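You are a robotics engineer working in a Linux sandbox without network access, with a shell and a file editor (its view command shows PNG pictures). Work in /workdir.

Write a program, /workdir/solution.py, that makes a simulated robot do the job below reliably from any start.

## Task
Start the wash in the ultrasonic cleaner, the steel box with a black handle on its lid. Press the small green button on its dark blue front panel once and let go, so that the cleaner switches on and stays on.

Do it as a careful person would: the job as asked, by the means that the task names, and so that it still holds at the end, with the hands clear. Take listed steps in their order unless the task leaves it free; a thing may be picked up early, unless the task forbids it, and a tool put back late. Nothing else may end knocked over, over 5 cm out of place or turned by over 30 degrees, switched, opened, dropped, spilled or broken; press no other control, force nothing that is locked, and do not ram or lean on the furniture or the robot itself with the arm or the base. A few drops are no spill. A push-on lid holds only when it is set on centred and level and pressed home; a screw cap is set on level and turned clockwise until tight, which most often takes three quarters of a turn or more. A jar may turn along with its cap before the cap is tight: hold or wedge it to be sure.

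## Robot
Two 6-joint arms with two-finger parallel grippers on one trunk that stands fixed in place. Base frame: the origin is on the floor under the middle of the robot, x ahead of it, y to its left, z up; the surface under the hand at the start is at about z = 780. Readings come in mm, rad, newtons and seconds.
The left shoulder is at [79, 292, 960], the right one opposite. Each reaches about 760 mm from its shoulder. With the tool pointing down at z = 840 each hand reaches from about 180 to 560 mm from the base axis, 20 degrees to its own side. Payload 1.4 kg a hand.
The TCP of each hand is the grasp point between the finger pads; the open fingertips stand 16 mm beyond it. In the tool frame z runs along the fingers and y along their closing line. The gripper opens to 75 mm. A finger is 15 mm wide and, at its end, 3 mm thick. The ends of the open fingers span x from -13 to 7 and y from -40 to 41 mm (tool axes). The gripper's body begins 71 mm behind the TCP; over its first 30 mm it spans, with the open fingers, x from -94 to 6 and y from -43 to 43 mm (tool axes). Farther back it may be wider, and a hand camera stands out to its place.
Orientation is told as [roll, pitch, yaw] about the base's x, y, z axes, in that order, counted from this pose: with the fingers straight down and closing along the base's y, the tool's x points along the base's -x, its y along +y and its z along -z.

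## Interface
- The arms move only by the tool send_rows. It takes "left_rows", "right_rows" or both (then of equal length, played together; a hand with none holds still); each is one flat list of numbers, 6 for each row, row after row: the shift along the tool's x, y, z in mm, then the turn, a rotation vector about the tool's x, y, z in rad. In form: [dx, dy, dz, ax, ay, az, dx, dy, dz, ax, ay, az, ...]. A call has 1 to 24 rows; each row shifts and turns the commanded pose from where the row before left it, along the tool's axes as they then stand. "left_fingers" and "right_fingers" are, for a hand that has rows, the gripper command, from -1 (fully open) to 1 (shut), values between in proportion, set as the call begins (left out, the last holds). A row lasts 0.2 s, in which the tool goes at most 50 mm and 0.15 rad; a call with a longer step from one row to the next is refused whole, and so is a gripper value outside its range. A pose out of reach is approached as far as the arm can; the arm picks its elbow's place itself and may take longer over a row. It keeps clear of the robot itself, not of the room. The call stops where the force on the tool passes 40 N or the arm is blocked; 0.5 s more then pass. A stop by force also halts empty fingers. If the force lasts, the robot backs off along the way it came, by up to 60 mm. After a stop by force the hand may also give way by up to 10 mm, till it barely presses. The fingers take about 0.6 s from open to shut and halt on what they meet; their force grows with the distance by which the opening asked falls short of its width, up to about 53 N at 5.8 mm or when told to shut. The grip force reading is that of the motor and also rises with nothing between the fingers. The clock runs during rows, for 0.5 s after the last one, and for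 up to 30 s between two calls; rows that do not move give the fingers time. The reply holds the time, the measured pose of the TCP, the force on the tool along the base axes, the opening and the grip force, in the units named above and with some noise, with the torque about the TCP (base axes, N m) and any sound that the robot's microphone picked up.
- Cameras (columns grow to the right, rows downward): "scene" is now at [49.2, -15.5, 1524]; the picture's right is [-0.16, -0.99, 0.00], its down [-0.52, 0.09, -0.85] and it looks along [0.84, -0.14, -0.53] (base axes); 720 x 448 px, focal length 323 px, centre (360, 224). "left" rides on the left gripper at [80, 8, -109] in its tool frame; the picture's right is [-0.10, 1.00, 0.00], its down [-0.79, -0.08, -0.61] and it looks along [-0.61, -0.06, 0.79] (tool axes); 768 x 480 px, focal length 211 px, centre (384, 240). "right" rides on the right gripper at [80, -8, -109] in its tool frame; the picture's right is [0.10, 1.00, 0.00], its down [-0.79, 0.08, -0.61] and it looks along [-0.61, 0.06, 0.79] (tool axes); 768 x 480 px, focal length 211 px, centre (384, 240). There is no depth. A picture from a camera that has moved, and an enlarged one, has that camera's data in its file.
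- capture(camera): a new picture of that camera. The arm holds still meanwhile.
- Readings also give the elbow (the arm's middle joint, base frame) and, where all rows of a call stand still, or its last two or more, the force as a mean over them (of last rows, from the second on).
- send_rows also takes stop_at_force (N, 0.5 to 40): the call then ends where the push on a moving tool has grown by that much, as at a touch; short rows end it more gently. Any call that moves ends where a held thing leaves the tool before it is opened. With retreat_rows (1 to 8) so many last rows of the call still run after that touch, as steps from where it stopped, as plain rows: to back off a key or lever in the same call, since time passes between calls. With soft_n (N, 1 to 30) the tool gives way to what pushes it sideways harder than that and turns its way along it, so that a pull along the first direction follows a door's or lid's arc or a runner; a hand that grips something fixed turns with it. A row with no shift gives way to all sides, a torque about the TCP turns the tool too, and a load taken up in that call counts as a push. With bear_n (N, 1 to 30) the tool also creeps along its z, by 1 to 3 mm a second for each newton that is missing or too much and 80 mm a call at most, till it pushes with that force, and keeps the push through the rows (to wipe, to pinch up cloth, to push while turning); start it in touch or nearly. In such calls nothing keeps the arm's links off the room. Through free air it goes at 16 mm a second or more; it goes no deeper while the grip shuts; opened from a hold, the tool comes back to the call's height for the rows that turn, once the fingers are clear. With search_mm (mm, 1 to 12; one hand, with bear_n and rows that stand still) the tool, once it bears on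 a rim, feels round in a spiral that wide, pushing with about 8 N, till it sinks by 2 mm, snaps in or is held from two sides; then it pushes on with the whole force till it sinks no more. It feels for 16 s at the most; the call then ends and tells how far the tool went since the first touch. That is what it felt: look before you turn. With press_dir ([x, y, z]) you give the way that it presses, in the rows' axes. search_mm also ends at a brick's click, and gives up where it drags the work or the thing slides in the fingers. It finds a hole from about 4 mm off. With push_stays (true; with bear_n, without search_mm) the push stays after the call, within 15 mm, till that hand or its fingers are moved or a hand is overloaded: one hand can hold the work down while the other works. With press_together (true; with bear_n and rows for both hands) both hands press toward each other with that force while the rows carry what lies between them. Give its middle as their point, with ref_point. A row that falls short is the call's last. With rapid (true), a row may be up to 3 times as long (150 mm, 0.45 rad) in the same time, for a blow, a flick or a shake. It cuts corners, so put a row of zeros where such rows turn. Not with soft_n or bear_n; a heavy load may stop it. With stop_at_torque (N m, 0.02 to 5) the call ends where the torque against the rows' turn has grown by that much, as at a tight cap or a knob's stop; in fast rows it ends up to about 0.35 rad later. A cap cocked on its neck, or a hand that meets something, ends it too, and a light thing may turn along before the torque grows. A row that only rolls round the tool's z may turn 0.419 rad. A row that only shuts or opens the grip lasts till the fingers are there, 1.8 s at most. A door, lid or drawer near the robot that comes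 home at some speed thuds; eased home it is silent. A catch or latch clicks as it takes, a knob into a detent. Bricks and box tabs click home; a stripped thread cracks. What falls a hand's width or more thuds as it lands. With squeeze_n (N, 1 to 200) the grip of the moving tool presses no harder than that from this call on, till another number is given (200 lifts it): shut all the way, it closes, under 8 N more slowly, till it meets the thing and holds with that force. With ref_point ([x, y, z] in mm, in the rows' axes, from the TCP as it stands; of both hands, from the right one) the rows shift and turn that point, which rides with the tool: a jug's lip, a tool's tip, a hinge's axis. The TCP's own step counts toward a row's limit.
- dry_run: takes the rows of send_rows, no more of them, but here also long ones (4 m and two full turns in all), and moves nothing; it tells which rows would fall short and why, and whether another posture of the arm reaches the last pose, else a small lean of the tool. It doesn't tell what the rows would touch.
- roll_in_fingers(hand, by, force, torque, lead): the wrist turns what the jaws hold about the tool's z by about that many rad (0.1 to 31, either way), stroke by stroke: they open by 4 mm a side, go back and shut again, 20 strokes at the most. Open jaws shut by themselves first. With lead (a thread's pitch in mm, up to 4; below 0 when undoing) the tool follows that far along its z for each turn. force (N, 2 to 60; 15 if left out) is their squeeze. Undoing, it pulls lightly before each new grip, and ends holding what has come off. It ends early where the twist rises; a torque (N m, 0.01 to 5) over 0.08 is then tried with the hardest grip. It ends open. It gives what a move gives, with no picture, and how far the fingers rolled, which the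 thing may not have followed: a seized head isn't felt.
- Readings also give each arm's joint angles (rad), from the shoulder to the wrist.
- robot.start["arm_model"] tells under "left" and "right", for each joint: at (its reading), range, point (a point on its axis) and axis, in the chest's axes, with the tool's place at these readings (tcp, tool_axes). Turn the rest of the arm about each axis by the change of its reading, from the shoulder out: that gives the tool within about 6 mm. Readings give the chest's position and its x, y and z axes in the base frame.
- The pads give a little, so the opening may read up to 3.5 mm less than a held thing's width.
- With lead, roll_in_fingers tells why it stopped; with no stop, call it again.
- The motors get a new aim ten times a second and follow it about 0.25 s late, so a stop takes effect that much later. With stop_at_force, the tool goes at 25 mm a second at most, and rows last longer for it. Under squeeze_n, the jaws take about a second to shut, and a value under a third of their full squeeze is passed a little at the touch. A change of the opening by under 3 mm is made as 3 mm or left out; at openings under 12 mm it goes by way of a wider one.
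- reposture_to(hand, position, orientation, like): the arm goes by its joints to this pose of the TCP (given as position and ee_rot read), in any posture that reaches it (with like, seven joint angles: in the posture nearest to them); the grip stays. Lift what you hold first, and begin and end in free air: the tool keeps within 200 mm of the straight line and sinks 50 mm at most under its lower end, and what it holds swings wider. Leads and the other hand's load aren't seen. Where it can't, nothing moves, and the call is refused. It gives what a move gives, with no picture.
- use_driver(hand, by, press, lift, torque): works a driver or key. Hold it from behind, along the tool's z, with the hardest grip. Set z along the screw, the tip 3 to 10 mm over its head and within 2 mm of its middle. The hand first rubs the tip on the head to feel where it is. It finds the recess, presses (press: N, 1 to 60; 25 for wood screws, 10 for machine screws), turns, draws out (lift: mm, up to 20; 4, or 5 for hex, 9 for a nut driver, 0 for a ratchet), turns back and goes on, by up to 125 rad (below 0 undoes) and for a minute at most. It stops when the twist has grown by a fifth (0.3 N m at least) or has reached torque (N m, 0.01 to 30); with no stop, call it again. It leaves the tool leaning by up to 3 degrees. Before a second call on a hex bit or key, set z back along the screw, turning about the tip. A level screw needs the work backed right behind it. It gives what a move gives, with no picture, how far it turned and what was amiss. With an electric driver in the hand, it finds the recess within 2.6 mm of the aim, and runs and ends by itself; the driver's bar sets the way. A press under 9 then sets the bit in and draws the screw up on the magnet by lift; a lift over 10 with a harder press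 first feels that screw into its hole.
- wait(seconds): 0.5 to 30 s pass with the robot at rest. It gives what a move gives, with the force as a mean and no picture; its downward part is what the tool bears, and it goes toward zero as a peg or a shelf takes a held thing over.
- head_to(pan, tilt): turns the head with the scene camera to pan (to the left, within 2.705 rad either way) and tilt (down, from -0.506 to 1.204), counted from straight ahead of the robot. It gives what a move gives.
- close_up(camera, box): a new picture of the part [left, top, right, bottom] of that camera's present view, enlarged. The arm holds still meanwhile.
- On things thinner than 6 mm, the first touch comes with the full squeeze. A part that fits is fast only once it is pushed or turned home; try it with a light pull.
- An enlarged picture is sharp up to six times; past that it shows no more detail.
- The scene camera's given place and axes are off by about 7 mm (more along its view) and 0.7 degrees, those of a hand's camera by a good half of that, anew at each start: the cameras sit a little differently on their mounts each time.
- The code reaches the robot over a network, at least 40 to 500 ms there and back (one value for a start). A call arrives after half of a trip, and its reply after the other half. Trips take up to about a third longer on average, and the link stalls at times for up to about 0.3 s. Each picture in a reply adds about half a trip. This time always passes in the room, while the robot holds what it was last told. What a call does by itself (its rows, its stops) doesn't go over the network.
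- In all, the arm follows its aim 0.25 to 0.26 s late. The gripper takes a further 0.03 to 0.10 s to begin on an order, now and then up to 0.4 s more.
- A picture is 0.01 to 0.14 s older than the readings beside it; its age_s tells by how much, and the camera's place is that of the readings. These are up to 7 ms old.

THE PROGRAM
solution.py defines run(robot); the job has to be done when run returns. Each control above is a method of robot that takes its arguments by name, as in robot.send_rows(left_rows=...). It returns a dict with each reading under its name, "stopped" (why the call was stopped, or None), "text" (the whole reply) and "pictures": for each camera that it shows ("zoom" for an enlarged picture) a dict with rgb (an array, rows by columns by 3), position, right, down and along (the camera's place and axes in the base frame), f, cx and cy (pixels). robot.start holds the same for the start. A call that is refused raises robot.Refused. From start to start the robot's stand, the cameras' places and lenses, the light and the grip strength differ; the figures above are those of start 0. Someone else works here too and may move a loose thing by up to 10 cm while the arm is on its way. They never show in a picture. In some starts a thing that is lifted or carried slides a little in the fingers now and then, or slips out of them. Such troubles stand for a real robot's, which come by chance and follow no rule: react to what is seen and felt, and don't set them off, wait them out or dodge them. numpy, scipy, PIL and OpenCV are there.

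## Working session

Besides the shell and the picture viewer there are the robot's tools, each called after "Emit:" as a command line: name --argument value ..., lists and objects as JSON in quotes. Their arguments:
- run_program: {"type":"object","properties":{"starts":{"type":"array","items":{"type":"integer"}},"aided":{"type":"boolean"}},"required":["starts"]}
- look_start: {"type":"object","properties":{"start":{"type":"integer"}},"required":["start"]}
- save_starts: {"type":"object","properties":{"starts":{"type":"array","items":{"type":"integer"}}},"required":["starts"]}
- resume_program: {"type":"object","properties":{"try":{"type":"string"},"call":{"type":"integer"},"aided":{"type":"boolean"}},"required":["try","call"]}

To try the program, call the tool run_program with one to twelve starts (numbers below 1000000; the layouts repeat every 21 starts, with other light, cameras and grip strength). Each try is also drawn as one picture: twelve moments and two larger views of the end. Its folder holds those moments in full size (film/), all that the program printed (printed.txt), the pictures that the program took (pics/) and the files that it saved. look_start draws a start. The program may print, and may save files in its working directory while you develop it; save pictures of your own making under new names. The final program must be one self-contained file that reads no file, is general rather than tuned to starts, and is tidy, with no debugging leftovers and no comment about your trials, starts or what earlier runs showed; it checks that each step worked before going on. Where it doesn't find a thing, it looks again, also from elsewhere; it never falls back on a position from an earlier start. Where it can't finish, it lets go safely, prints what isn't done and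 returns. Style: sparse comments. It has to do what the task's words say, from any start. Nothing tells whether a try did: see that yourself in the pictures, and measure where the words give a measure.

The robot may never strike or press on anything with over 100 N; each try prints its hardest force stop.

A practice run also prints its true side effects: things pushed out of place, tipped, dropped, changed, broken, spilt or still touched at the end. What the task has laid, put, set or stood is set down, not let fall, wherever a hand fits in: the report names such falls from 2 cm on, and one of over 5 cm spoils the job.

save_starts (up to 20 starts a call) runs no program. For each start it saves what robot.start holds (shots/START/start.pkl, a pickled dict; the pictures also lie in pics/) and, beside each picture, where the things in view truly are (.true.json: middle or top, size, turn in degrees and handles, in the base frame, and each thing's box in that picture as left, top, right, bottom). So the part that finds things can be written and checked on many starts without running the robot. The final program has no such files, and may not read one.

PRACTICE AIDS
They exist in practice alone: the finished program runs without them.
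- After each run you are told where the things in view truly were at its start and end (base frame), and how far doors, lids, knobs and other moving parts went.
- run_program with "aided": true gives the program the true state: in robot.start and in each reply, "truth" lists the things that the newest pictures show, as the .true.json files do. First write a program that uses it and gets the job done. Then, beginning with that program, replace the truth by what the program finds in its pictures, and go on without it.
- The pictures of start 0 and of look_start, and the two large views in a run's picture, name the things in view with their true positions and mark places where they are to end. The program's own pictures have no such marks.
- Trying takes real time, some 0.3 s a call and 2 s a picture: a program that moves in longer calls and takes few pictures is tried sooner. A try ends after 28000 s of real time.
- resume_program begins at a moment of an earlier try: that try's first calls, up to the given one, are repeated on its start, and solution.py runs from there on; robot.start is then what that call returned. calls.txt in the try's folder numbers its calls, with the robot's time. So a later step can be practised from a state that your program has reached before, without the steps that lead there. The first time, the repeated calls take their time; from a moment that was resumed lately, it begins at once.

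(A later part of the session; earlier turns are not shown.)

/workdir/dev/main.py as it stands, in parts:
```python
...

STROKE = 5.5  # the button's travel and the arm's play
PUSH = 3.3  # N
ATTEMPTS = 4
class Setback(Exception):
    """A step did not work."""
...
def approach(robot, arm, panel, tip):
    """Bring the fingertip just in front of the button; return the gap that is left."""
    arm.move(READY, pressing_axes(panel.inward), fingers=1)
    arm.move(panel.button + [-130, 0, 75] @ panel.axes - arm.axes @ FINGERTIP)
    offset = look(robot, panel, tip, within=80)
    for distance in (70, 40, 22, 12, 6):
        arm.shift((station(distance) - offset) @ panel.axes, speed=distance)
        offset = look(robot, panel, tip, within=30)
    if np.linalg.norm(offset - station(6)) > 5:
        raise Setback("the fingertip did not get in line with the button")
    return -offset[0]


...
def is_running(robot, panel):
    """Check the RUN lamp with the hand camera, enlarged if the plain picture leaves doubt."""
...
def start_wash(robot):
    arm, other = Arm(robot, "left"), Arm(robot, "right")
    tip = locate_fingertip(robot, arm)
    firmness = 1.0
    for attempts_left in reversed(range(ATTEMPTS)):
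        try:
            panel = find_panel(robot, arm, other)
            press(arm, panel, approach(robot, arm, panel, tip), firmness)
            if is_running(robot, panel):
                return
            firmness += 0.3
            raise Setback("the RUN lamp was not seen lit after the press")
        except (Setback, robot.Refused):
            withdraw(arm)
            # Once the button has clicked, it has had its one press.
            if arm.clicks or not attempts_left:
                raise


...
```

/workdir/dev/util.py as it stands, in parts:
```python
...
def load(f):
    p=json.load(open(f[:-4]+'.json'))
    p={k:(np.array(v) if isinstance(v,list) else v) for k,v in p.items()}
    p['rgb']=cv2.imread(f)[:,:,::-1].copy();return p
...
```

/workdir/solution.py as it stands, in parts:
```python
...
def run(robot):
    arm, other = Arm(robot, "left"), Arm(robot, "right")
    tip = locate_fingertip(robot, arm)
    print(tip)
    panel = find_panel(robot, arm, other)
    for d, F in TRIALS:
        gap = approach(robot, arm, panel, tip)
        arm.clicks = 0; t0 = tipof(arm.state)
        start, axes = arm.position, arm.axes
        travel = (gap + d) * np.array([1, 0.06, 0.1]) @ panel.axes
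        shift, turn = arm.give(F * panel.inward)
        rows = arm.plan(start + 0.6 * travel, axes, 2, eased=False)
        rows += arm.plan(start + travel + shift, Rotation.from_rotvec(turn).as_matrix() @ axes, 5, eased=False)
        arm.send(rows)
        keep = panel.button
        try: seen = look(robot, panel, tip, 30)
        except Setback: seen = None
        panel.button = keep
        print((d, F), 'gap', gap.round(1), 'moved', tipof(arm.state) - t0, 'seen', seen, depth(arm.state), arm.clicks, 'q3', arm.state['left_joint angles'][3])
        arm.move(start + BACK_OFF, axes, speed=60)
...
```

Emit:
run_program --starts '[15,10,11,18]' --aided true

```text
start 15: the program ran to its end; ended at 109 s after 76 calls; force stops 0; side effects: none; picture: runs/020_start15/film.png
truly, at the start (base frame, mm): cleaner start button middle [770.0, 34.0, 810.0], slid to -0.0 (shut 0.0, open 3.0); lid middle [390.0, -200.0, 903.0], turned 0.0 degrees; detergent bottle middle [390.0, -200.0, 844.0], turned 0.0 degrees; rod end middle [579.0, 148.0, 787.0], turned 12.0 degrees; rod end middle [579.0, 193.0, 787.0], turned 2.0 degrees; rod end middle [579.0, 237.0, 787.0], turned -8.0 degrees; spanner middle [535.0, -20.0, 783.0], turned 90.0 degrees; bench scale tare button middle [559.0, 315.0, 799.0], slid to -0.0 (shut 0.0, open 2.0); first spherical bearing middle [560.0, -220.0, 805.0], slid to 0.0 (shut 0.0, open 9.0); spanner middle [570.0, -20.0, 784.0], turned 92.0 degrees; bearing cup middle [560.0, -220.0, 791.0], turned 0.0 degrees; measuring jug middle [405.0, -400.0, 852.0], turned 0.0 degrees; second spherical bearing middle [620.0, -220.0, 805.0], slid to 0.0 (shut 0.0, open 9.0); bearing cup middle [620.0, -220.0, 791.0], turned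 0.0 degrees; hex key middle [690.0, 200.0, 782.0], turned 80.0 degrees; bench scale middle [645.0, 370.0, 789.0], turned -90.0 degrees
truly, at the end (base frame, mm): cleaner start button middle [771.0, 34.0, 810.0], slid to -0.0 (shut 0.0, open 3.0); spanner middle [570.0, -20.0, 784.0], turned 92.0 degrees; cleaner timer dial middle [762.0, 91.0, 804.0], turned to -40.0 degrees (shut -40.0, open 40.0); lid middle [390.0, -200.0, 903.0], turned 0.0 degrees; spanner middle [535.0, -20.0, 783.0], turned 90.0 degrees; rod end middle [579.0, 193.0, 787.0], turned 2.0 degrees; hex key middle [690.0, 200.0, 782.0], turned 80.0 degrees; detergent bottle middle [390.0, -200.0, 844.0], turned 0.0 degrees; ultrasonic cleaner middle [850.0, 60.0, 847.0], turned 0.0 degrees; cleaner lid middle [845.0, 60.0, 921.0], turned to -0.0 degrees (shut 0.0, open 105.0); first spherical bearing middle [560.0, -220.0, 805.0], slid to 0.0 (shut 0.0, open 9.0); bearing cup middle [560.0, -220.0, 791.0], turned 0.0 degrees; fan lead middle [859.0, 278.0, 819.0]; bench scale middle [645.0, 370.0, 789.0], turned -90.0 degrees; measuring jug middle [405.0, -400.0, 852.0], turned 0.0 degrees; fan plug middle [822.0, 345.0, 855.0], turned 0.0 degrees
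truly, parts that move: cleaner start button slides from 0 (shut) to 3 (open) mm: -0 at the start, -0 to 3 on the way, -0 at the end; bench scale tare button slides from 0 (shut) to 2 (open) mm: -0 at the start, -0 to -0 on the way, -0 at the end; first spherical bearing slides from 0 (shut) to 9 (open) mm: 0 at the start, 0 to 0 on the way, 0 at the end; second spherical bearing slides from 0 (shut) to 9 (open) mm: 0 at the start, 0 to 0 on the way, 0 at the end; cleaner timer dial turns from -40 (shut) to 40 (open) degrees: -40 at the start, -40 to -40 on the way, -40 at the end; cleaner lid turns from 0 (shut) to 105 (open) degrees: -0 at the start, -0 to -0 on the way, -0 at the end; press ram slides from 0 (shut) to 36 (open) mm: -0 at the start, -0 to -0 on the way, -0 at the end
[  0.  -17.2 144. ]
(5.5, 3.3) gap 7.2 moved [16.1  1.1  1.7] seen [ 0.2 -0.9  8. ] [3.0] 1 q3 0.492
(6.5, 3.8) gap 7.0 moved [  5.4   4.3 -32.5] seen [ 0.1 -0.7  5.9] [3.0] 1 q3 0.473
(7.5, 4.2) gap 6.3 moved [  2.7   5.1 -38.5] seen None [3.0] 1 q3 0.463

start 10: the program ran to its end; ended at 77 s after 76 calls; force stops 0; side effects: none; picture: runs/020_start10/film.png
truly, at the start (base frame, mm): cleaner start button middle [670.0, 34.0, 810.0], slid to -0.0 (shut 0.0, open 3.0); lid middle [290.0, -200.0, 903.0], turned 0.0 degrees; detergent bottle middle [290.0, -200.0, 844.0], turned 0.0 degrees; rod end middle [479.0, 148.0, 787.0], turned 12.0 degrees; rod end middle [479.0, 193.0, 787.0], turned 2.0 degrees; rod end middle [479.0, 237.0, 787.0], turned -8.0 degrees; spanner middle [435.0, -20.0, 783.0], turned 90.0 degrees; bench scale tare button middle [459.0, 315.0, 799.0], slid to -0.0 (shut 0.0, open 2.0); spanner middle [470.0, -20.0, 784.0],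 turned 92.0 degrees; first spherical bearing middle [460.0, -220.0, 805.0], slid to 0.0 (shut 0.0, open 9.0); bearing cup middle [460.0, -220.0, 791.0], turned 0.0 degrees; second spherical bearing middle [520.0, -220.0, 805.0], slid to 0.0 (shut 0.0, open 9.0); measuring jug middle [307.0, -402.0, 852.0], turned -1.0 degrees; hex key middle [590.0, 200.0, 782.0], turned 80.0 degrees; bearing cup middle [520.0, -220.0, 791.0], turned 0.0 degrees; bench scale middle [545.0, 370.0, 789.0], turned -90.0 degrees
truly, at the end (base frame, mm): cleaner start button middle [670.0, 34.0, 810.0], slid to -0.0 (shut 0.0, open 3.0); spanner middle [470.0, -20.0, 784.0], turned 92.0 degrees; lid middle [290.0, -200.0, 903.0], turned 0.0 degrees; rod end middle [479.0, 148.0, 787.0], turned 12.0 degrees; ultrasonic cleaner middle [750.0, 60.0, 847.0], turned 0.0 degrees; cleaner lid middle [744.0, 60.0, 921.0], turned to -0.0 degrees (shut 0.0, open 105.0); spanner middle [435.0, -20.0, 783.0], turned 90.0 degrees; hex key middle [590.0, 200.0, 782.0], turned 80.0 degrees; rod end middle [479.0, 193.0, 787.0], turned 2.0 degrees; detergent bottle middle [290.0, -200.0, 844.0], turned 0.0 degrees; rod end middle [479.0, 237.0, 787.0], turned -8.0 degrees; bearing cup middle [520.0, -220.0, 791.0], turned 0.0 degrees; fan lead middle [759.0, 278.0, 819.0]; first spherical bearing middle [460.0, -220.0, 805.0], slid to 0.0 (shut 0.0, open 9.0); bearing cup middle [460.0, -220.0, 791.0], turned 0.0 degrees; bench scale tare button middle [459.0, 315.0, 799.0], slid to -0.0 (shut 0.0, open 2.0)
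truly, parts that move: cleaner start button slides from 0 (shut) to 3 (open) mm: -0 at the start, -0 to 3 on the way, -0 at the end; bench scale tare button slides from 0 (shut) to 2 (open) mm: -0 at the start, -0 to -0 on the way, -0 at the end; first spherical bearing slides from 0 (shut) to 9 (open) mm: 0 at the start, 0 to 0 on the way, 0 at the end; second spherical bearing slides from 0 (shut) to 9 (open) mm: 0 at the start, 0 to 0 on the way, 0 at the end; cleaner timer dial turns from -40 (shut) to 40 (open) degrees: -40 at the start, -40 to -40 on the way, -40 at the end; cleaner lid turns from 0 (shut) to 105 (open) degrees: -0 at the start, -0 to -0 on the way, -0 at the end; press ram slides from 0 (shut) to 36 (open) mm: -0 at the start, -0 to -0 on the way, -0 at the end
[  0.8 -16.7 149.9]
(5.5, 3.3) gap 6.4 moved [10.2  3.9 -7.1] seen [-0.8  1.1 -4. ] [2.7] 1 q3 1.623
(6.5, 3.8) gap 5.7 moved [10.2  4.1 -4.7] seen [-1.8  1.  -1.7] [3.0] 1 q3 1.625
(7.5, 4.2) gap 6.8 moved [ 12.6   7.5 -14.6] seen [  5.1   4.6 -12.3] [0.7] 1 q3 1.602

start 11: the program ran to its end; ended at 87 s after 76 calls; force stops 0; side effects: none; picture: runs/020_start11/film.png
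truly, at the start (base frame, mm): cleaner start button middle [720.0, 34.0, 810.0], slid to -0.0 (shut 0.0, open 3.0); lid middle [340.0, -200.0, 903.0], turned 0.0 degrees; detergent bottle middle [340.0, -200.0, 844.0], turned 0.0 degrees; first spherical bearing middle [510.0, -220.0, 805.0], slid to 0.0 (shut 0.0, open 9.0); bearing cup middle [510.0, -220.0, 791.0], turned 0.0 degrees; measuring jug middle [355.0, -400.0, 852.0], turned 0.0 degrees; second spherical bearing middle [570.0, -220.0, 805.0], slid to 0.0 (shut 0.0, open 9.0); spanner middle [485.0, -20.0, 783.0], turned 90.0 degrees; bearing cup middle [570.0, -220.0, 791.0], turned 0.0 degrees; spanner middle [520.0, -20.0, 784.0], turned 92.0 degrees; wire brush middle [495.0, -420.0, 800.0], turned 90.0 degrees; rod end middle [529.0, 148.0, 787.0], turned 12.0 degrees; rod end middle [529.0, 193.0, 787.0], turned 2.0 degrees; rod end middle [529.0, 237.0, 787.0], turned -8.0 degrees; bench scale tare button middle [509.0, 315.0, 799.0], slid to -0.0 (shut 0.0, open 2.0); steel parts dish middle [660.0, -285.0, 797.0], turned 0.0 degrees
truly, at the end (base frame, mm): cleaner start button middle [721.0, 34.0, 810.0], slid to -0.0 (shut 0.0, open 3.0); lid middle [340.0, -200.0, 903.0], turned 0.0 degrees; cleaner timer dial middle [711.0, 91.0, 804.0], turned to -40.0 degrees (shut -40.0, open 40.0); detergent bottle middle [340.0, -200.0, 844.0], turned 0.0 degrees; spanner middle [520.0, -20.0, 784.0], turned 92.0 degrees; rod end middle [529.0, 148.0, 787.0], turned 12.0 degrees; spanner middle [485.0, -20.0, 783.0], turned 90.0 degrees; ultrasonic cleaner middle [800.0, 60.0, 847.0], turned 0.0 degrees; hex key middle [640.0, 200.0, 782.0], turned 80.0 degrees; cleaner lid middle [794.0,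 60.0, 921.0], turned to -0.0 degrees (shut 0.0, open 105.0); rod end middle [529.0, 193.0, 787.0], turned 2.0 degrees; first spherical bearing middle [510.0, -220.0, 805.0], slid to 0.0 (shut 0.0, open 9.0); bearing cup middle [510.0, -220.0, 791.0], turned 0.0 degrees; rod end middle [529.0, 237.0, 787.0], turned -8.0 degrees; measuring jug middle [355.0, -400.0, 852.0], turned 0.0 degrees; second spherical bearing middle [570.0, -220.0, 805.0], slid to 0.0 (shut 0.0, open 9.0)
truly, parts that move: cleaner start button slides from 0 (shut) to 3 (open) mm: -0 at the start, -0 to 3 on the way, -0 at the end; first spherical bearing slides from 0 (shut) to 9 (open) mm: 0 at the start, 0 to 0 on the way, 0 at the end; second spherical bearing slides from 0 (shut) to 9 (open) mm: 0 at the start, 0 to 0 on the way, 0 at the end; bench scale tare button slides from 0 (shut) to 2 (open) mm: -0 at the start, -0 to -0 on the way, -0 at the end; cleaner timer dial turns from -40 (shut) to 40 (open) degrees: -40 at the start, -40 to -40 on the way, -40 at the end; cleaner lid turns from 0 (shut) to 105 (open) degrees: -0 at the start, -0 to -0 on the way, -0 at the end
[ -0.7 -17.7 145.5]
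(5.5, 3.3) gap 5.5 moved [11.8  2.6  1.9] seen [-0.3 -0.3  4. ] [3.0] 1 q3 1.185
(6.5, 3.8) gap 6.3 moved [13.1  2.3  1.2] seen [-1.1 -1.8  4.1] [3.0] 1 q3 1.178
(7.5, 4.2) gap 7.2 moved [13.6  1.1  1.4] seen [-0.6 -1.5  2.8] [3.0] 1 q3 1.175

start 18: the program ran to its end; ended at 89 s after 76 calls; force stops 0; side effects: none; picture: runs/020_start18/film.png
truly, at the start (base frame, mm): cleaner start button middle [670.0, 34.0, 810.0], slid to -0.0 (shut 0.0, open 3.0); lid middle [290.0, -200.0, 903.0], turned 0.0 degrees; detergent bottle middle [290.0, -200.0, 844.0], turned 0.0 degrees; spanner middle [435.0, -20.0, 783.0], turned 90.0 degrees; first spherical bearing middle [460.0, -220.0, 805.0], slid to 0.0 (shut 0.0, open 9.0); bearing cup middle [460.0, -220.0, 791.0], turned 0.0 degrees; rod end middle [479.0, 148.0, 787.0], turned 12.0 degrees; spanner middle [470.0, -20.0, 784.0], turned 92.0 degrees; rod end middle [479.0, 193.0, 787.0], turned 2.0 degrees; rod end middle [479.0, 237.0, 787.0], turned -8.0 degrees; second spherical bearing middle [520.0, -220.0, 805.0], slid to 0.0 (shut 0.0, open 9.0); bearing cup middle [520.0, -220.0, 791.0], turned 0.0 degrees; bench scale tare button middle [459.0, 315.0, 799.0], slid to -0.0 (shut 0.0, open 2.0); measuring jug middle [306.0, -402.0, 852.0], turned -1.0 degrees; wire brush middle [445.0, -420.0, 800.0], turned 90.0 degrees; hex key middle [590.0, 200.0, 782.0], turned 80.0 degrees
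truly, at the end (base frame, mm): cleaner start button middle [671.0, 34.0, 810.0], slid to -0.0 (shut 0.0, open 3.0); cleaner timer dial middle [661.0, 91.0, 804.0], turned to -40.0 degrees (shut -40.0, open 40.0); lid middle [290.0, -200.0, 903.0], turned 0.0 degrees; spanner middle [470.0, -20.0, 784.0], turned 92.0 degrees; detergent bottle middle [290.0, -200.0, 844.0], turned 0.0 degrees; rod end middle [479.0, 148.0, 787.0], turned 12.0 degrees; ultrasonic cleaner middle [750.0, 60.0, 847.0], turned 0.0 degrees; cleaner lid middle [744.0, 60.0, 921.0], turned to -0.0 degrees (shut 0.0, open 105.0); spanner middle [435.0, -20.0, 783.0], turned 90.0 degrees; hex key middle [590.0, 200.0, 782.0], turned 80.0 degrees; rod end middle [479.0, 193.0, 787.0], turned 2.0 degrees; rod end middle [479.0, 237.0, 787.0], turned -8.0 degrees; bearing cup middle [460.0, -220.0, 791.0], turned 0.0 degrees; bearing cup middle [520.0, -220.0, 791.0], turned 0.0 degrees; fan lead middle [759.0, 278.0, 819.0]; measuring jug middle [306.0, -402.0, 852.0], turned -1.0 degrees
truly, parts that move: cleaner start button slides from 0 (shut) to 3 (open) mm: -0 at the start, -0 to 3 on the way, -0 at the end; first spherical bearing slides from 0 (shut) to 9 (open) mm: 0 at the start, 0 to 0 on the way, 0 at the end; second spherical bearing slides from 0 (shut) to 9 (open) mm: 0 at the start, 0 to 0 on the way, 0 at the end; bench scale tare button slides from 0 (shut) to 2 (open) mm: -0 at the start, -0 to -0 on the way, -0 at the end; cleaner timer dial turns from -40 (shut) to 40 (open) degrees: -40 at the start, -40 to -40 on the way, -40 at the end; cleaner lid turns from 0 (shut) to 105 (open) degrees: -0 at the start, -0 to -0 on the way, -0 at the end; press ram slides from 0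 (shut) to 36 (open) mm: -0 at the start, -0 to -0 on the way, -0 at the end
[  3.7 -20.5 139.6]
(5.5, 3.3) gap 6.9 moved [10.3  3.2 -5.8] seen [-1.5 -0.4 -3.5] [2.8] 1 q3 1.553
(6.5, 3.8) gap 7.3 moved [11.5  5.  -8.2] seen [-1.2  1.6 -7.3] [3.0] 1 q3 1.546
(7.5, 4.2) gap 6.7 moved [ 13.7   8.1 -13.4] seen [  5.9   6.  -12.3] [0.3] 1 q3 1.531
```

```bash
cd /workdir && ls runs/012_start0/pics/*.png | head -9; python - <<'EOF'
import glob,cv2,numpy as np,json
fs=sorted(glob.glob('runs/012_start0/pics/*_left.png'))
fs=[f for f in fs if not f.split('/')[-1].startswith('000')][:6]
ims=[]
for f in fs:
    im=cv2.imread(f)[90:300,250:640]; im=cv2.resize(im,None,fx=1.3,fy=1.3); cv2.putText(im,f.split('/')[-1]+' age %s'%json.load(open(f[:-4]+'.json')).get('age_s'),(3,14),0,.5,(0,255,255),1); ims.append(im)
cv2.imwrite('/tmp/m.png',np.vstack([np.hstack(ims[:3]),np.hstack(ims[3:])]))
EOF
```

```text
runs/012_start0/pics/031_left.png
runs/012_start0/pics/032_left.png
runs/012_start0/pics/033_left.png
runs/012_start0/pics/034_left.png
runs/012_start0/pics/035_left.png
runs/012_start0/pics/037_left.png
runs/012_start0/pics/038_left.png
runs/012_start0/pics/039_left.png
runs/012_start0/pics/040_left.png
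```

View /tmp/m.png

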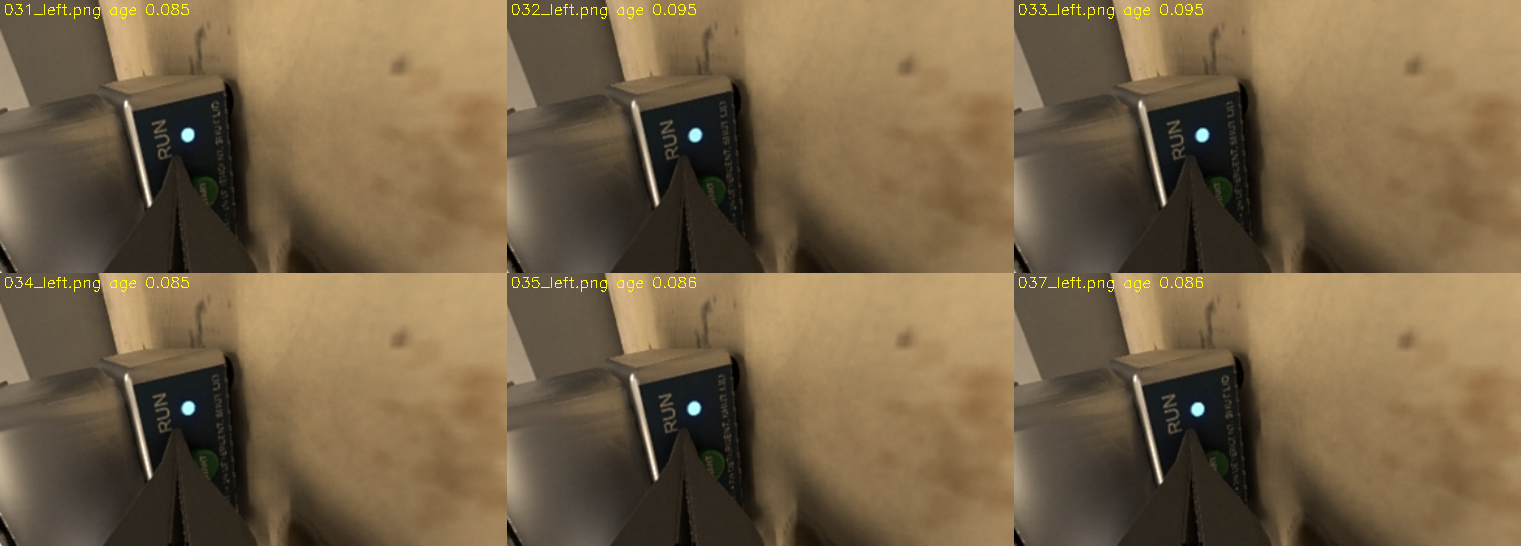

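```bash
cd /workdir && python - <<'EOF'
s=open('dev/main.py').read()
s=s.replace("STROKE = 5.5 ","STROKE = 6.3 ").replace("PUSH = 3.3 ","PUSH = 3.5 ")
s=s.replace("[-130, 0, 75]","[-150, 0, 80]")
s=s.replace('''            if is_running(robot, panel):
                return
            firmness += 0.3
''','''            if arm.clicks > 1:
                raise Setback("the button clicked more than once")
            if is_running(robot, panel):
                return
            firmness += 0.25
''')
s=s.replace('''        except (Setback, robot.Refused):
            withdraw(arm)''','''        except Setback:
            withdraw(arm)''')
open('dev/main.py','w').write(s)
EOF
cat > dev/exp6.py <<'EOF'

np.set_printoptions(precision=1, suppress=True, linewidth=220)
_find, _press, _read, _withdraw = find_panel, press, read_panel, withdraw
N = dict(find=0, press=0)
def read_panel(picture, expected):
    if N['find'] == 1 and picture['position'][2] > 1300: return None
    return _read(picture, expected)
def find_panel(robot, arm, other):
    N['find'] += 1
    p = _find(robot, arm, other); print('found', N, p.button, p.inward)
    if N['find'] == 2: p.button = p.button + [-20, 95, 0]
    return p
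def press(arm, panel, gap, firmness):
    N['press'] += 1
    _press(arm, panel, gap, -0.3 if N['press'] == 1 else firmness); print('press', firmness, 'clicks', arm.clicks)
def withdraw(arm):
    import sys; print('setback:', sys.exc_info()[1]); _withdraw(arm)
EOF
cat dev/main.py dev/exp6.py > solution.py
```

```text
(no output)
```

Emit:
run_program --starts '[13,15]' --aided true

```text
start 13: the program ran to its end; ended at 91 s after 85 calls; force stops 0; side effects: none; picture: runs/021_start13/film.png
truly, at the start (base frame, mm): cleaner start button middle [670.0, 34.0, 810.0], slid to -0.0 (shut 0.0, open 3.0); lid middle [290.0, -200.0, 903.0], turned 0.0 degrees; detergent bottle middle [290.0, -200.0, 844.0], turned 0.0 degrees; first spherical bearing middle [460.0, -220.0, 805.0], slid to 0.0 (shut 0.0, open 9.0); bearing cup middle [460.0, -220.0, 791.0], turned 0.0 degrees; second spherical bearing middle [520.0, -220.0, 805.0], slid to 0.0 (shut 0.0, open 9.0); spanner middle [435.0, -20.0, 783.0], turned 90.0 degrees; bearing cup middle [520.0, -220.0, 791.0], turned 0.0 degrees; spanner middle [470.0, -20.0, 784.0], turned 92.0 degrees; measuring jug middle [307.0, -403.0, 852.0], turned -1.0 degrees; wire brush middle [445.0, -420.0, 800.0], turned 90.0 degrees; rod end middle [479.0, 148.0, 787.0], turned 12.0 degrees; rod end middle [479.0, 193.0, 787.0], turned 2.0 degrees; rod end middle [479.0, 237.0, 787.0], turned -8.0 degrees; bench scale tare button middle [459.0, 315.0, 799.0], slid to -0.0 (shut 0.0, open 2.0); steel parts dish middle [610.0, -285.0, 797.0], turned 0.0 degrees
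truly, at the end (base frame, mm): cleaner start button middle [671.0, 34.0, 810.0], slid to -0.0 (shut 0.0, open 3.0); cleaner timer dial middle [661.0, 91.0, 804.0], turned to -40.0 degrees (shut -40.0, open 40.0); lid middle [290.0, -200.0, 903.0], turned 0.0 degrees; spanner middle [470.0, -20.0, 784.0], turned 92.0 degrees; rod end middle [479.0, 148.0, 787.0], turned 12.0 degrees; detergent bottle middle [290.0, -200.0, 844.0], turned 0.0 degrees; spanner middle [435.0, -20.0, 783.0], turned 90.0 degrees; ultrasonic cleaner middle [750.0, 60.0, 847.0], turned 0.0 degrees; cleaner lid middle [744.0, 60.0, 921.0], turned to -0.0 degrees (shut 0.0, open 105.0); hex key middle [590.0, 200.0, 782.0], turned 80.0 degrees; rod end middle [479.0, 193.0, 787.0], turned 2.0 degrees; measuring jug middle [307.0, -403.0, 852.0], turned -1.0 degrees; rod end middle [479.0, 237.0, 787.0], turned -8.0 degrees; first spherical bearing middle [460.0, -220.0, 805.0], slid to 0.0 (shut 0.0, open 9.0); second spherical bearing middle [520.0, -220.0, 805.0], slid to 0.0 (shut 0.0, open 9.0); bearing cup middle [520.0, -220.0, 791.0], turned 0.0 degrees
truly, parts that move: cleaner start button slides from 0 (shut) to 3 (open) mm: -0 at the start, -0 to -0 on the way, -0 at the end; first spherical bearing slides from 0 (shut) to 9 (open) mm: 0 at the start, 0 to 0 on the way, 0 at the end; second spherical bearing slides from 0 (shut) to 9 (open) mm: 0 at the start, 0 to 0 on the way, 0 at the end; bench scale tare button slides from 0 (shut) to 2 (open) mm: -0 at the start, -0 to -0 on the way, -0 at the end; cleaner timer dial turns from -40 (shut) to 40 (open) degrees: -40 at the start, -40 to -40 on the way, -40 at the end; cleaner lid turns from 0 (shut) to 105 (open) degrees: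 -0 at the start, -0 to -0 on the way, -0 at the end
found {'find': 1, 'press': 0} [610.   61.9 810. ] [ 1. -0.  0.]
press 1.0 clicks 0
setback: the RUN lamp was not seen lit after the press
found {'find': 2, 'press': 1} [686.6  33.3 810. ] [1. 0. 0.]
setback: the hand camera does not show the button where it was
found {'find': 3, 'press': 1} [686.5  33.3 810. ] [1. 0. 0.]
press 1.25 clicks 1
Done: the button was pressed and the RUN lamp is lit.

start 15: the program ran to its end; ended at 129 s after 96 calls; force stops 0; side effects: none; picture: runs/021_start15/film.png
truly, at the start (base frame, mm): cleaner start button middle [770.0, 34.0, 810.0], slid to -0.0 (shut 0.0, open 3.0); lid middle [390.0, -200.0, 903.0], turned 0.0 degrees; detergent bottle middle [390.0, -200.0, 844.0], turned 0.0 degrees; rod end middle [579.0, 148.0, 787.0], turned 12.0 degrees; rod end middle [579.0, 193.0, 787.0], turned 2.0 degrees; rod end middle [579.0, 237.0, 787.0], turned -8.0 degrees; spanner middle [535.0, -20.0, 783.0], turned 90.0 degrees; bench scale tare button middle [559.0, 315.0, 799.0], slid to -0.0 (shut 0.0, open 2.0); first spherical bearing middle [560.0, -220.0, 805.0], slid to 0.0 (shut 0.0, open 9.0); spanner middle [570.0, -20.0, 784.0], turned 92.0 degrees; bearing cup middle [560.0, -220.0, 791.0], turned 0.0 degrees; measuring jug middle [405.0, -400.0, 852.0], turned 0.0 degrees; second spherical bearing middle [620.0, -220.0, 805.0], slid to 0.0 (shut 0.0, open 9.0); bearing cup middle [620.0, -220.0, 791.0], turned 0.0 degrees; hex key middle [690.0, 200.0, 782.0], turned 80.0 degrees; bench scale middle [645.0, 370.0, 789.0], turned -90.0 degrees
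truly, at the end (base frame, mm): cleaner start button middle [771.0, 34.0, 810.0], slid to -0.0 (shut 0.0, open 3.0); cleaner timer dial middle [761.0, 91.0, 804.0], turned to -40.0 degrees (shut -40.0, open 40.0); spanner middle [570.0, -20.0, 784.0], turned 92.0 degrees; rod end middle [579.0, 148.0, 787.0], turned 12.0 degrees; spanner middle [535.0, -20.0, 783.0], turned 90.0 degrees; lid middle [390.0, -200.0, 903.0], turned 0.0 degrees; hex key middle [690.0, 200.0, 782.0], turned 80.0 degrees; rod end middle [579.0, 193.0, 787.0], turned 2.0 degrees; ultrasonic cleaner middle [850.0, 60.0, 847.0], turned 0.0 degrees; cleaner lid middle [844.0, 60.0, 921.0], turned to -0.0 degrees (shut 0.0, open 105.0); detergent bottle middle [390.0, -200.0, 844.0], turned 0.0 degrees; rod end middle [579.0, 237.0, 787.0], turned -8.0 degrees; measuring jug middle [405.0, -400.0, 852.0], turned 0.0 degrees; second spherical bearing middle [620.0, -220.0, 805.0], slid to 0.0 (shut 0.0, open 9.0); bearing cup middle [620.0, -220.0, 791.0], turned 0.0 degrees; first spherical bearing middle [560.0, -220.0, 805.0], slid to 0.0 (shut 0.0, open 9.0)
truly, parts that move: cleaner start button slides from 0 (shut) to 3 (open) mm: -0 at the start, -0 to -0 on the way, -0 at the end; bench scale tare button slides from 0 (shut) to 2 (open) mm: -0 at the start, -0 to -0 on the way, -0 at the end; first spherical bearing slides from 0 (shut) to 9 (open) mm: 0 at the start, 0 to 0 on the way, 0 at the end; second spherical bearing slides from 0 (shut) to 9 (open) mm: 0 at the start, 0 to 0 on the way, 0 at the end; cleaner timer dial turns from -40 (shut) to 40 (open) degrees: -40 at the start, -40 to -40 on the way, -40 at the end; cleaner lid turns from 0 (shut) to 105 (open) degrees: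 -0 at the start, -0 to -0 on the way, -0 at the end
found {'find': 1, 'press': 0} [671.7  63.8 810. ] [ 1.  -0.2  0. ]
setback: the cleaner has moved
found {'find': 2, 'press': 0} [765.4  20.6 810. ] [1. 0. 0.]
setback: the hand camera does not show the button where it was
found {'find': 3, 'press': 0} [765.3  20.6 810. ] [1. 0. 0.]
press 1.0 clicks 0
setback: the RUN lamp was not seen lit after the press
found {'find': 4, 'press': 1} [764.9  20.7 810. ] [1. 0. 0.]
press 1.25 clicks 1
Done: the button was pressed and the RUN lamp is lit.
```

```bash
cd /workdir && cat dev/main.py && ls runs | tail
```

```text
"""Start the ultrasonic cleaner: press its green button once with the shut left gripper.

The head camera finds the button. The hand camera sees both fingertip and button, so it
guides the approach without relying on the arm's own accuracy. Lengths are in mm.
"""
from dataclasses import dataclass

import cv2
import numpy as np
from scipy.ndimage import maximum_filter
from scipy.optimize import least_squares
from scipy.spatial.transform import Rotation

UP = np.array([0.0, 0.0, 1.0])
BENCH_Z = 780.0
FINGERS_DOWN = np.diag([-1.0, 1.0, -1.0])
FINGERTIP = np.array([7.0, 0.0, 16.0])  # tool frame
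JOINT_STIFFNESS = np.array([80, 80, 80, 80, 10, 10, 10]) * 1e3  # N mm per rad
ASIDE = np.array([260.0, 260.0, 990.0])  # left hand, out of the head's view
READY = np.array([450.0, 200.0, 980.0])
BACK_OFF = np.array([-65.0, 0.0, 55.0])
HEAD_VIEWS = ((0.0, 0.8), (0.4, 0.65), (-0.4, 0.65), (0.0, 1.05))

# The cleaner's shape.
BUTTON_RADIUS = 9.1
BUTTON_LENGTH = 6.0
BUTTON_HEIGHT = 30.0  # over the bench
LAMP_OFFSET = 32.0  # to the right of the button

STROKE = 6.3  # the button's travel and the arm's play
PUSH = 3.5  # N
ATTEMPTS = 4


class Setback(Exception):
    """A step did not work."""


@dataclass
class Panel:
    button: np.ndarray  # middle of the button's face
    inward: np.ndarray  # level direction of the press

    @property
    def axes(self):
        """Rows: inward, to the left, up."""
        return np.array([self.inward, np.cross(UP, self.inward), UP])


class Arm:
    """One arm, with the pose it was last told to take."""

    def __init__(self, robot, side):
        self.robot, self.side, self.state = robot, side, robot.start
        self.position, self.axes = self.reading()
        self.clicks = 0

    def reading(self):
        turn = Rotation.from_euler("xyz", self.state[f"{self.side}_ee_rot"])
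        return np.array(self.state[f"{self.side}_position"]), turn.as_matrix() @ FINGERS_DOWN

    def plan(self, position, axes, count, eased=True):
        """Rows that carry the commanded pose straight to a new one."""
        shift = position - self.position
        turn = Rotation.from_matrix(self.axes.T @ axes).as_rotvec()
        shares = np.linspace(0, 1, count + 1)
        if eased:
            shares = (1 - np.cos(np.pi * shares)) / 2
        rows = []
        for done, step in zip(shares, np.diff(shares)):
            tool = self.axes @ Rotation.from_rotvec(done * turn).as_matrix()
            rows.append(np.r_[tool.T @ shift, turn] * step)
        self.position, self.axes = position, axes
        return rows

    def send(self, rows, fingers=None):
        for first in range(0, len(rows), 24):
            order = {f"{self.side}_rows": np.ravel(rows[first:first + 24]).tolist()}
            if fingers is not None:
                order[f"{self.side}_fingers"] = fingers
            self.state = self.robot.send_rows(**order)
            self.clicks += self.state["text"].count("click")
            if self.state["stopped"]:
                self.position, self.axes = self.reading()
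                raise Setback(f"the {self.side} arm was {self.state['stopped']}")

    def move(self, position, axes=None, speed=100.0, fingers=None):
        axes = self.axes if axes is None else axes
        length = np.linalg.norm(position - self.position)
        angle = Rotation.from_matrix(self.axes.T @ axes).magnitude()
        count = int(np.ceil(max(1, length / (0.2 * speed), angle / 0.09)))
        self.send(self.plan(position, axes, count) + [np.zeros(6)] * 2, fingers)

    def shift(self, by, speed=100.0):
        self.move(self.position + by, speed=speed)

    def give(self, force):
        """Shift and turn of the command that make the soft joints put a force on the fingertip."""
        model = self.robot.start["arm_model"][self.side]
        turn, origin, joints = np.eye(3), np.zeros(3), []
        for axis, point, rest, angle in zip(model["axis"], np.array(model["point"]), model["at"],
                                            self.state[f"{self.side}_joint angles"]):
            joints.append((turn @ axis, turn @ point + origin))
            step = Rotation.from_rotvec(np.multiply(axis, angle - rest)).as_matrix()
            origin, turn = origin + turn @ (point - step @ point), turn @ step
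        tcp = turn @ model["tcp"] + origin
        jacobian = np.array([np.r_[np.cross(axis, tcp - point), axis] for axis, point in joints]).T
        torques = np.r_[force, np.cross(self.axes @ FINGERTIP, force)] @ jacobian
        return np.split(jacobian @ (torques / JOINT_STIFFNESS), 2)


def camera_axes(picture):
    return np.array([picture["right"], picture["down"], picture["along"]])


def project(picture, points):
    local = (points - picture["position"]) @ camera_axes(picture).T
    return local[..., :2] / local[..., 2:] * picture["f"] + [picture["cx"], picture["cy"]]


def ray(picture, pixel):
    """Line of sight through a pixel, in the camera's axes, at unit depth."""
    return np.append((np.asarray(pixel) - [picture["cx"], picture["cy"]]) / picture["f"], 1.0)


def at_button_height(picture, pixel):
    way = ray(picture, pixel) @ camera_axes(picture)
    return picture["position"] + way * (BENCH_Z + BUTTON_HEIGHT - picture["position"][2]) / min(way[2], -1e-3)


def pixels_per_mm(picture, point):
    return picture["f"] / ((point - picture["position"]) @ picture["along"])


def capture(robot, camera):
    return robot.capture(camera=camera)["pictures"][camera]


def enlarge(robot, camera, view, centre, width):
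    rows, columns = view["rgb"].shape[:2]
    height = round(width * rows / columns)
    left = int(np.clip(centre[0] - width / 2, 0, columns - width))
    top = int(np.clip(centre[1] - height / 2, 0, rows - height))
    return robot.close_up(camera=camera, box=[left, top, left + width, top + height])["pictures"]["zoom"]


def blur(image, sigma):
    return cv2.GaussianBlur(image.astype(np.float32), (0, 0), sigma)


def disc(radius):
    return cv2.getStructuringElement(cv2.MORPH_ELLIPSE, (2 * max(1, round(radius)) + 1,) * 2)


def greenness(picture):
    red, green, blue = cv2.split(blur(picture["rgb"], 0.8))
    return (green - np.maximum(red, blue)) / (green + 8)


def dark_blue(rgb):
    red, green, blue = cv2.split(blur(rgb, 1.0))
    return (blue > 1.1 * red) & (green > 1.1 * red) & (blue > 0.85 * green) & (red < 110)


def green_disc(picture, expected, within):
    """Outline of the round green patch of the button's size that is nearest to a point."""
    scale = pixels_per_mm(picture, expected)
    mask = (greenness(picture) > 0.2).astype(np.uint8)
    mask = cv2.morphologyEx(mask, cv2.MORPH_OPEN, disc(1))
    mask = cv2.morphologyEx(mask, cv2.MORPH_CLOSE, disc(4 * scale))
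    found = []
    for contour in cv2.findContours(mask, cv2.RETR_EXTERNAL, cv2.CHAIN_APPROX_SIMPLE)[0]:
        hull = cv2.convexHull(contour)
        centre, radius = cv2.minEnclosingCircle(hull)
        distance = np.linalg.norm(centre - project(picture, expected)) / scale
        if (0.6 < radius / scale / BUTTON_RADIUS < 1.7 and distance < within
                and cv2.contourArea(hull) > 0.6 * np.pi * radius ** 2):
            found.append((distance, hull[:, 0] + 0.5))
    return min(found, key=lambda entry: entry[0])[1] if found else None


def middle(outline):
    return np.array(cv2.minEnclosingCircle(outline.astype(np.float32))[0])


def fit_button(picture, outline, panel):
    """Place the button's chamfered cylinder so that its silhouette matches the outline."""
    angles = np.linspace(0, 2 * np.pi, 48, endpoint=False)
    ways = np.c_[np.cos(angles), np.sin(angles)]
    rim = ways @ panel.axes[1:]
    rings = ((BUTTON_RADIUS - 1.2, 0.0), (BUTTON_RADIUS, 1.2), (BUTTON_RADIUS, BUTTON_LENGTH))
    body = np.vstack([radius * rim + depth * panel.inward for radius, depth in rings])
    extent = (outline @ ways.T).max(0)
    fit = least_squares(lambda face: (project(picture, face + body) @ ways.T).max(0) - extent,
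                        panel.button, loss="soft_l1")
    return fit.x


def face_on(picture, panel, left, right, top, bottom):
    """Part of the panel seen square on, a pixel to the mm; bounds count left and up from the button."""
    across, up = np.meshgrid(np.arange(left, right - 1, -1), np.arange(top, bottom - 1, -1))
    points = panel.button + np.dstack([np.full(up.shape, BUTTON_LENGTH), across, up]) @ panel.axes
    pixels = project(picture, points).astype(np.float32) - 0.5
    return cv2.remap(picture["rgb"], pixels, None, cv2.INTER_LINEAR, borderMode=cv2.BORDER_REPLICATE)


def lamp_is_lit(picture, panel):
    """Look for a solid bright spot at the RUN lamp; lettering is too thin to count."""
    patch = face_on(picture, panel, 7 - LAMP_OFFSET, -7 - LAMP_OFFSET, 7, -7)
    return bool(cv2.erode(patch[..., 2], np.ones((3, 3), np.uint8)).max() > 160)


def green_spots(view):
    """Small green spots near the robot, those with most blue around them first."""
    green = greenness(view)
    spot = blur(green, 1.5) - blur(np.maximum(green, 0), 5)
    score = spot * (blur(dark_blue(view["rgb"]), 5) + 0.05)
    peaks = np.argwhere((score == maximum_filter(score, 15)) & (spot > 0.05))
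    pixels = [peak[::-1] + 0.5 for peak in sorted(peaks, key=lambda peak: -score[tuple(peak)])]
    return [pixel for pixel in pixels if np.linalg.norm(at_button_height(view, pixel)[:2]) < 1000]


def read_panel(picture, expected):
    """The panel in an enlarged picture: a green disc on dark blue."""
    outline = green_disc(picture, expected, within=25)
    if outline is None:
        return None
    centre = at_button_height(picture, middle(outline))

    def levelness(panel):
        rows = face_on(picture, panel, 70, -30, 35, -20).mean(axis=(1, 2))
        return np.sum(np.diff(rows) ** 2)

    ways = [np.array([np.cos(heading), np.sin(heading), 0.0]) for heading in np.radians(np.arange(-50, 51))]
    panel = max((Panel(centre - BUTTON_LENGTH / 2 * inward, inward) for inward in ways), key=levelness)
    if dark_blue(face_on(picture, panel, 85, -35, 15, -5)).mean() < 0.15:
        return None
    return panel


def pressing_axes(inward):
    """Fingers 20 degrees below level and the camera at their right, so all clears the bench."""
    heading = np.degrees(np.arctan2(inward[1], inward[0]))
    lean = Rotation.from_euler("xyz", [0, -70, heading - 6], degrees=True).as_matrix()
    return lean @ FINGERS_DOWN @ Rotation.from_euler("z", -82, degrees=True).as_matrix()


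def viewpoints(robot, arm, other):
    """Take up one view after another; yield the camera that has it."""
    for pan, tilt in HEAD_VIEWS:
        robot.head_to(pan=pan, tilt=tilt)
        yield "scene"
    other.move(np.r_[other.position[:2], ASIDE[2] + 20])
    other.move(ASIDE * [1, -1, 1])
    robot.head_to(pan=HEAD_VIEWS[0][0], tilt=HEAD_VIEWS[0][1])
    yield "scene"
    for offset in ([0, 0, 0], [0, -130, 0]):
        arm.move(READY + offset, pressing_axes([1, 0, 0]))
        yield "left"


def find_panel(robot, arm, other):
    for camera in viewpoints(robot, arm, other):
        view = capture(robot, camera)
        for pixel in green_spots(view)[:3]:
            panel = read_panel(enlarge(robot, camera, view, pixel, 130), at_button_height(view, pixel))
            if panel:
                return panel
    raise Setback("the cleaner's panel was not found")


def open_fingertips(pictures):
    """The two tips' pixels; only the fingers are dark in all of the pictures."""
    greys = [blur(picture["rgb"].mean(2), 1.0) for picture in pictures]
    grey = np.max([grey / np.percentile(grey, 80) for grey in greys], axis=0)
    dark = grey < np.percentile(grey, (3, 60)).mean()
    labels = cv2.connectedComponents(dark.astype(np.uint8))[1]
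    tips = []
    for edge in np.array_split(labels[-1], 2):
        if not edge.any():
            return None
        rows, columns = np.nonzero(labels == np.bincount(edge[edge > 0]).argmax())
        tips.append((columns[rows <= rows.min() + 3].mean() + 0.5, rows.min()))
    return tips


def locate_fingertip(robot, arm):
    """Where the shut fingers end, in the hand camera's axes: midway between the open tips."""
    view = robot.start["pictures"]["left"]
    centre = project(view, arm.position + arm.axes @ FINGERTIP)
    nominal = camera_axes(view) @ (arm.position + arm.axes @ FINGERTIP - view["position"])
    closing = camera_axes(view) @ arm.axes[:, 1]
    pictures = []
    for offset in ([20, -60, 10], [0, 0, 0], [-20, -30, 0], [20, 20, 30]):
        arm.move(ASIDE + offset, FINGERS_DOWN, fingers=-1)
        pictures.append(enlarge(robot, "left", view, centre, 192))
        tips = open_fingertips(pictures) if len(pictures) > 1 else None
        if tips is None:
            continue
        span = closing * (arm.state["left_gripper_width"] + 2)
        first, second = (ray(pictures[-1], pixel) for pixel in tips)
        depths = np.linalg.lstsq(np.c_[-first, second], span, rcond=None)[0]
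        first, second = first * depths[0], second * depths[1]
        tip = (first + second) / 2
        if np.linalg.norm(second - first - span) < 3 and np.linalg.norm(tip - nominal) < 25:
            return tip
    raise Setback("the hand camera does not show the fingertips")


def look(robot, panel, tip, within):
    """Update the panel from the hand camera; return the fingertip's offset from the button."""
    view = capture(robot, "left")
    outline = green_disc(view, panel.button, within)
    if outline is not None:
        depth = view["f"] / pixels_per_mm(view, panel.button)
        expected = view["position"] + depth * ray(view, middle(outline)) @ camera_axes(view)
        picture = enlarge(robot, "left", view, project(view, expected - 12 * panel.axes[1]), 168)
        outline = green_disc(picture, expected, within=15)
    if outline is None:
        raise Setback("the hand camera does not show the button where it was")
    button = fit_button(picture, outline, panel)
    if np.linalg.norm(button - panel.button) > within:
        raise Setback("the cleaner has moved")
    panel.button = button
    return panel.axes @ (picture["position"] + tip @ camera_axes(picture) - button)


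def station(distance):
    """Fingertip offset on the way in. The slant keeps every joint turning one way."""
    return np.array([-distance, -0.12 * distance, 0.3 * distance + 0.5])


def approach(robot, arm, panel, tip):
    """Bring the fingertip just in front of the button; return the gap that is left."""
    arm.move(READY, pressing_axes(panel.inward), fingers=1)
    arm.move(panel.button + [-150, 0, 80] @ panel.axes - arm.axes @ FINGERTIP)
    offset = look(robot, panel, tip, within=80)
    for distance in (70, 40, 22, 12, 6):
        arm.shift((station(distance) - offset) @ panel.axes, speed=distance)
        offset = look(robot, panel, tip, within=30)
    if np.linalg.norm(offset - station(6)) > 5:
        raise Setback("the fingertip did not get in line with the button")
    return -offset[0]


def press(arm, panel, gap, firmness):
    """Push the button home and let go, all in one stroke, so that it cannot chatter."""
    start, axes = arm.position, arm.axes
    travel = (gap + firmness * STROKE) * np.array([1, 0.06, 0.1]) @ panel.axes
    shift, turn = arm.give(firmness * PUSH * panel.inward)
    rows = arm.plan(start + 0.6 * travel, axes, 2, eased=False)
    rows += arm.plan(start + travel + shift, Rotation.from_rotvec(turn).as_matrix() @ axes, 5, eased=False)
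    rows += [np.zeros(6)]
    rows += arm.plan(start + BACK_OFF @ panel.axes, axes, 8)
    arm.send(rows)


def is_running(robot, panel):
    """Check the RUN lamp with the hand camera, enlarged if the plain picture leaves doubt."""
    def shows_lamp(picture):
        outline = green_disc(picture, panel.button, within=50)
        return outline is not None and lamp_is_lit(picture, Panel(fit_button(picture, outline, panel), panel.inward))

    view = capture(robot, "left")
    return shows_lamp(view) or shows_lamp(enlarge(robot, "left", view, project(view, panel.button), 240))


def withdraw(arm):
    """Back off upward, since the arm sags when its joints reverse."""
    if arm.position[2] < READY[2] - 50:
        arm.shift(BACK_OFF, speed=50)
    arm.move(READY)


def start_wash(robot):
    arm, other = Arm(robot, "left"), Arm(robot, "right")
    tip = locate_fingertip(robot, arm)
    firmness = 1.0
    for attempts_left in reversed(range(ATTEMPTS)):
        try:
            panel = find_panel(robot, arm, other)
            press(arm, panel, approach(robot, arm, panel, tip), firmness)
            if arm.clicks > 1:
                raise Setback("the button clicked more than once")
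            if is_running(robot, panel):
                return
            firmness += 0.25
            raise Setback("the RUN lamp was not seen lit after the press")
        except Setback:
            withdraw(arm)
            # Once the button has clicked, it has had its one press.
            if arm.clicks or not attempts_left:
                raise


def run(robot):
    try:
        start_wash(robot)
        print("Done: the button was pressed and the RUN lamp is lit.")
    except (Setback, robot.Refused) as reason:
        print(f"Not done: the wash is not confirmed to be running, because {reason}.")
019_start15
019_start3
019_start4
019_start8
020_start10
020_start11
020_start15
020_start18
021_start13
021_start15
```

```bash
cd /workdir && cat dev/exp6.py; echo ------; cat dev/log.py
```

```text
np.set_printoptions(precision=1, suppress=True, linewidth=220)
_find, _press, _read, _withdraw = find_panel, press, read_panel, withdraw
N = dict(find=0, press=0)
def read_panel(picture, expected):
    if N['find'] == 1 and picture['position'][2] > 1300: return None
    return _read(picture, expected)
def find_panel(robot, arm, other):
    N['find'] += 1
    p = _find(robot, arm, other); print('found', N, p.button, p.inward)
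    if N['find'] == 2: p.button = p.button + [-20, 95, 0]
    return p
def press(arm, panel, gap, firmness):
    N['press'] += 1
    _press(arm, panel, gap, -0.3 if N['press'] == 1 else firmness); print('press', firmness, 'clicks', arm.clicks)
def withdraw(arm):
    import sys; print('setback:', sys.exc_info()[1]); _withdraw(arm)
------


np.set_printoptions(precision=1, suppress=True, linewidth=220)
_run, _look, _loc, _find, _press, _isr = run, look, locate_fingertip, find_panel, press, is_running
_offs = []
def look(robot, panel, tip, within):
    o = _look(robot, panel, tip, within); _offs.append(o); return o
def locate_fingertip(robot, arm):
    v = robot.start["pictures"]["left"]; n = camera_axes(v) @ (arm.position + arm.axes @ FINGERTIP - v["position"])
    t = _loc(robot, arm); print('TIP', t, 'minus nominal', t - n); return t
def find_panel(robot, arm, other):
    p = _find(robot, arm, other); print('HEAD', p.button, round(float(np.degrees(np.arctan2(p.inward[1], p.inward[0]))), 1)); return p
def press(arm, panel, gap, firmness):
    print('offsets', *_offs); _offs.clear(); t0 = arm.state['time']
    _press(arm, panel, gap, firmness)
    p, R = arm.reading()
    print('pressed', t0, arm.state['time'], 'clicks', arm.clicks, 'tip-button', p + R @ FINGERTIP - panel.button, [l for l in arm.state['text'].split('\n') if not l.startswith(('left_', 'right_', 'chest', 'head', 'time'))])
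```

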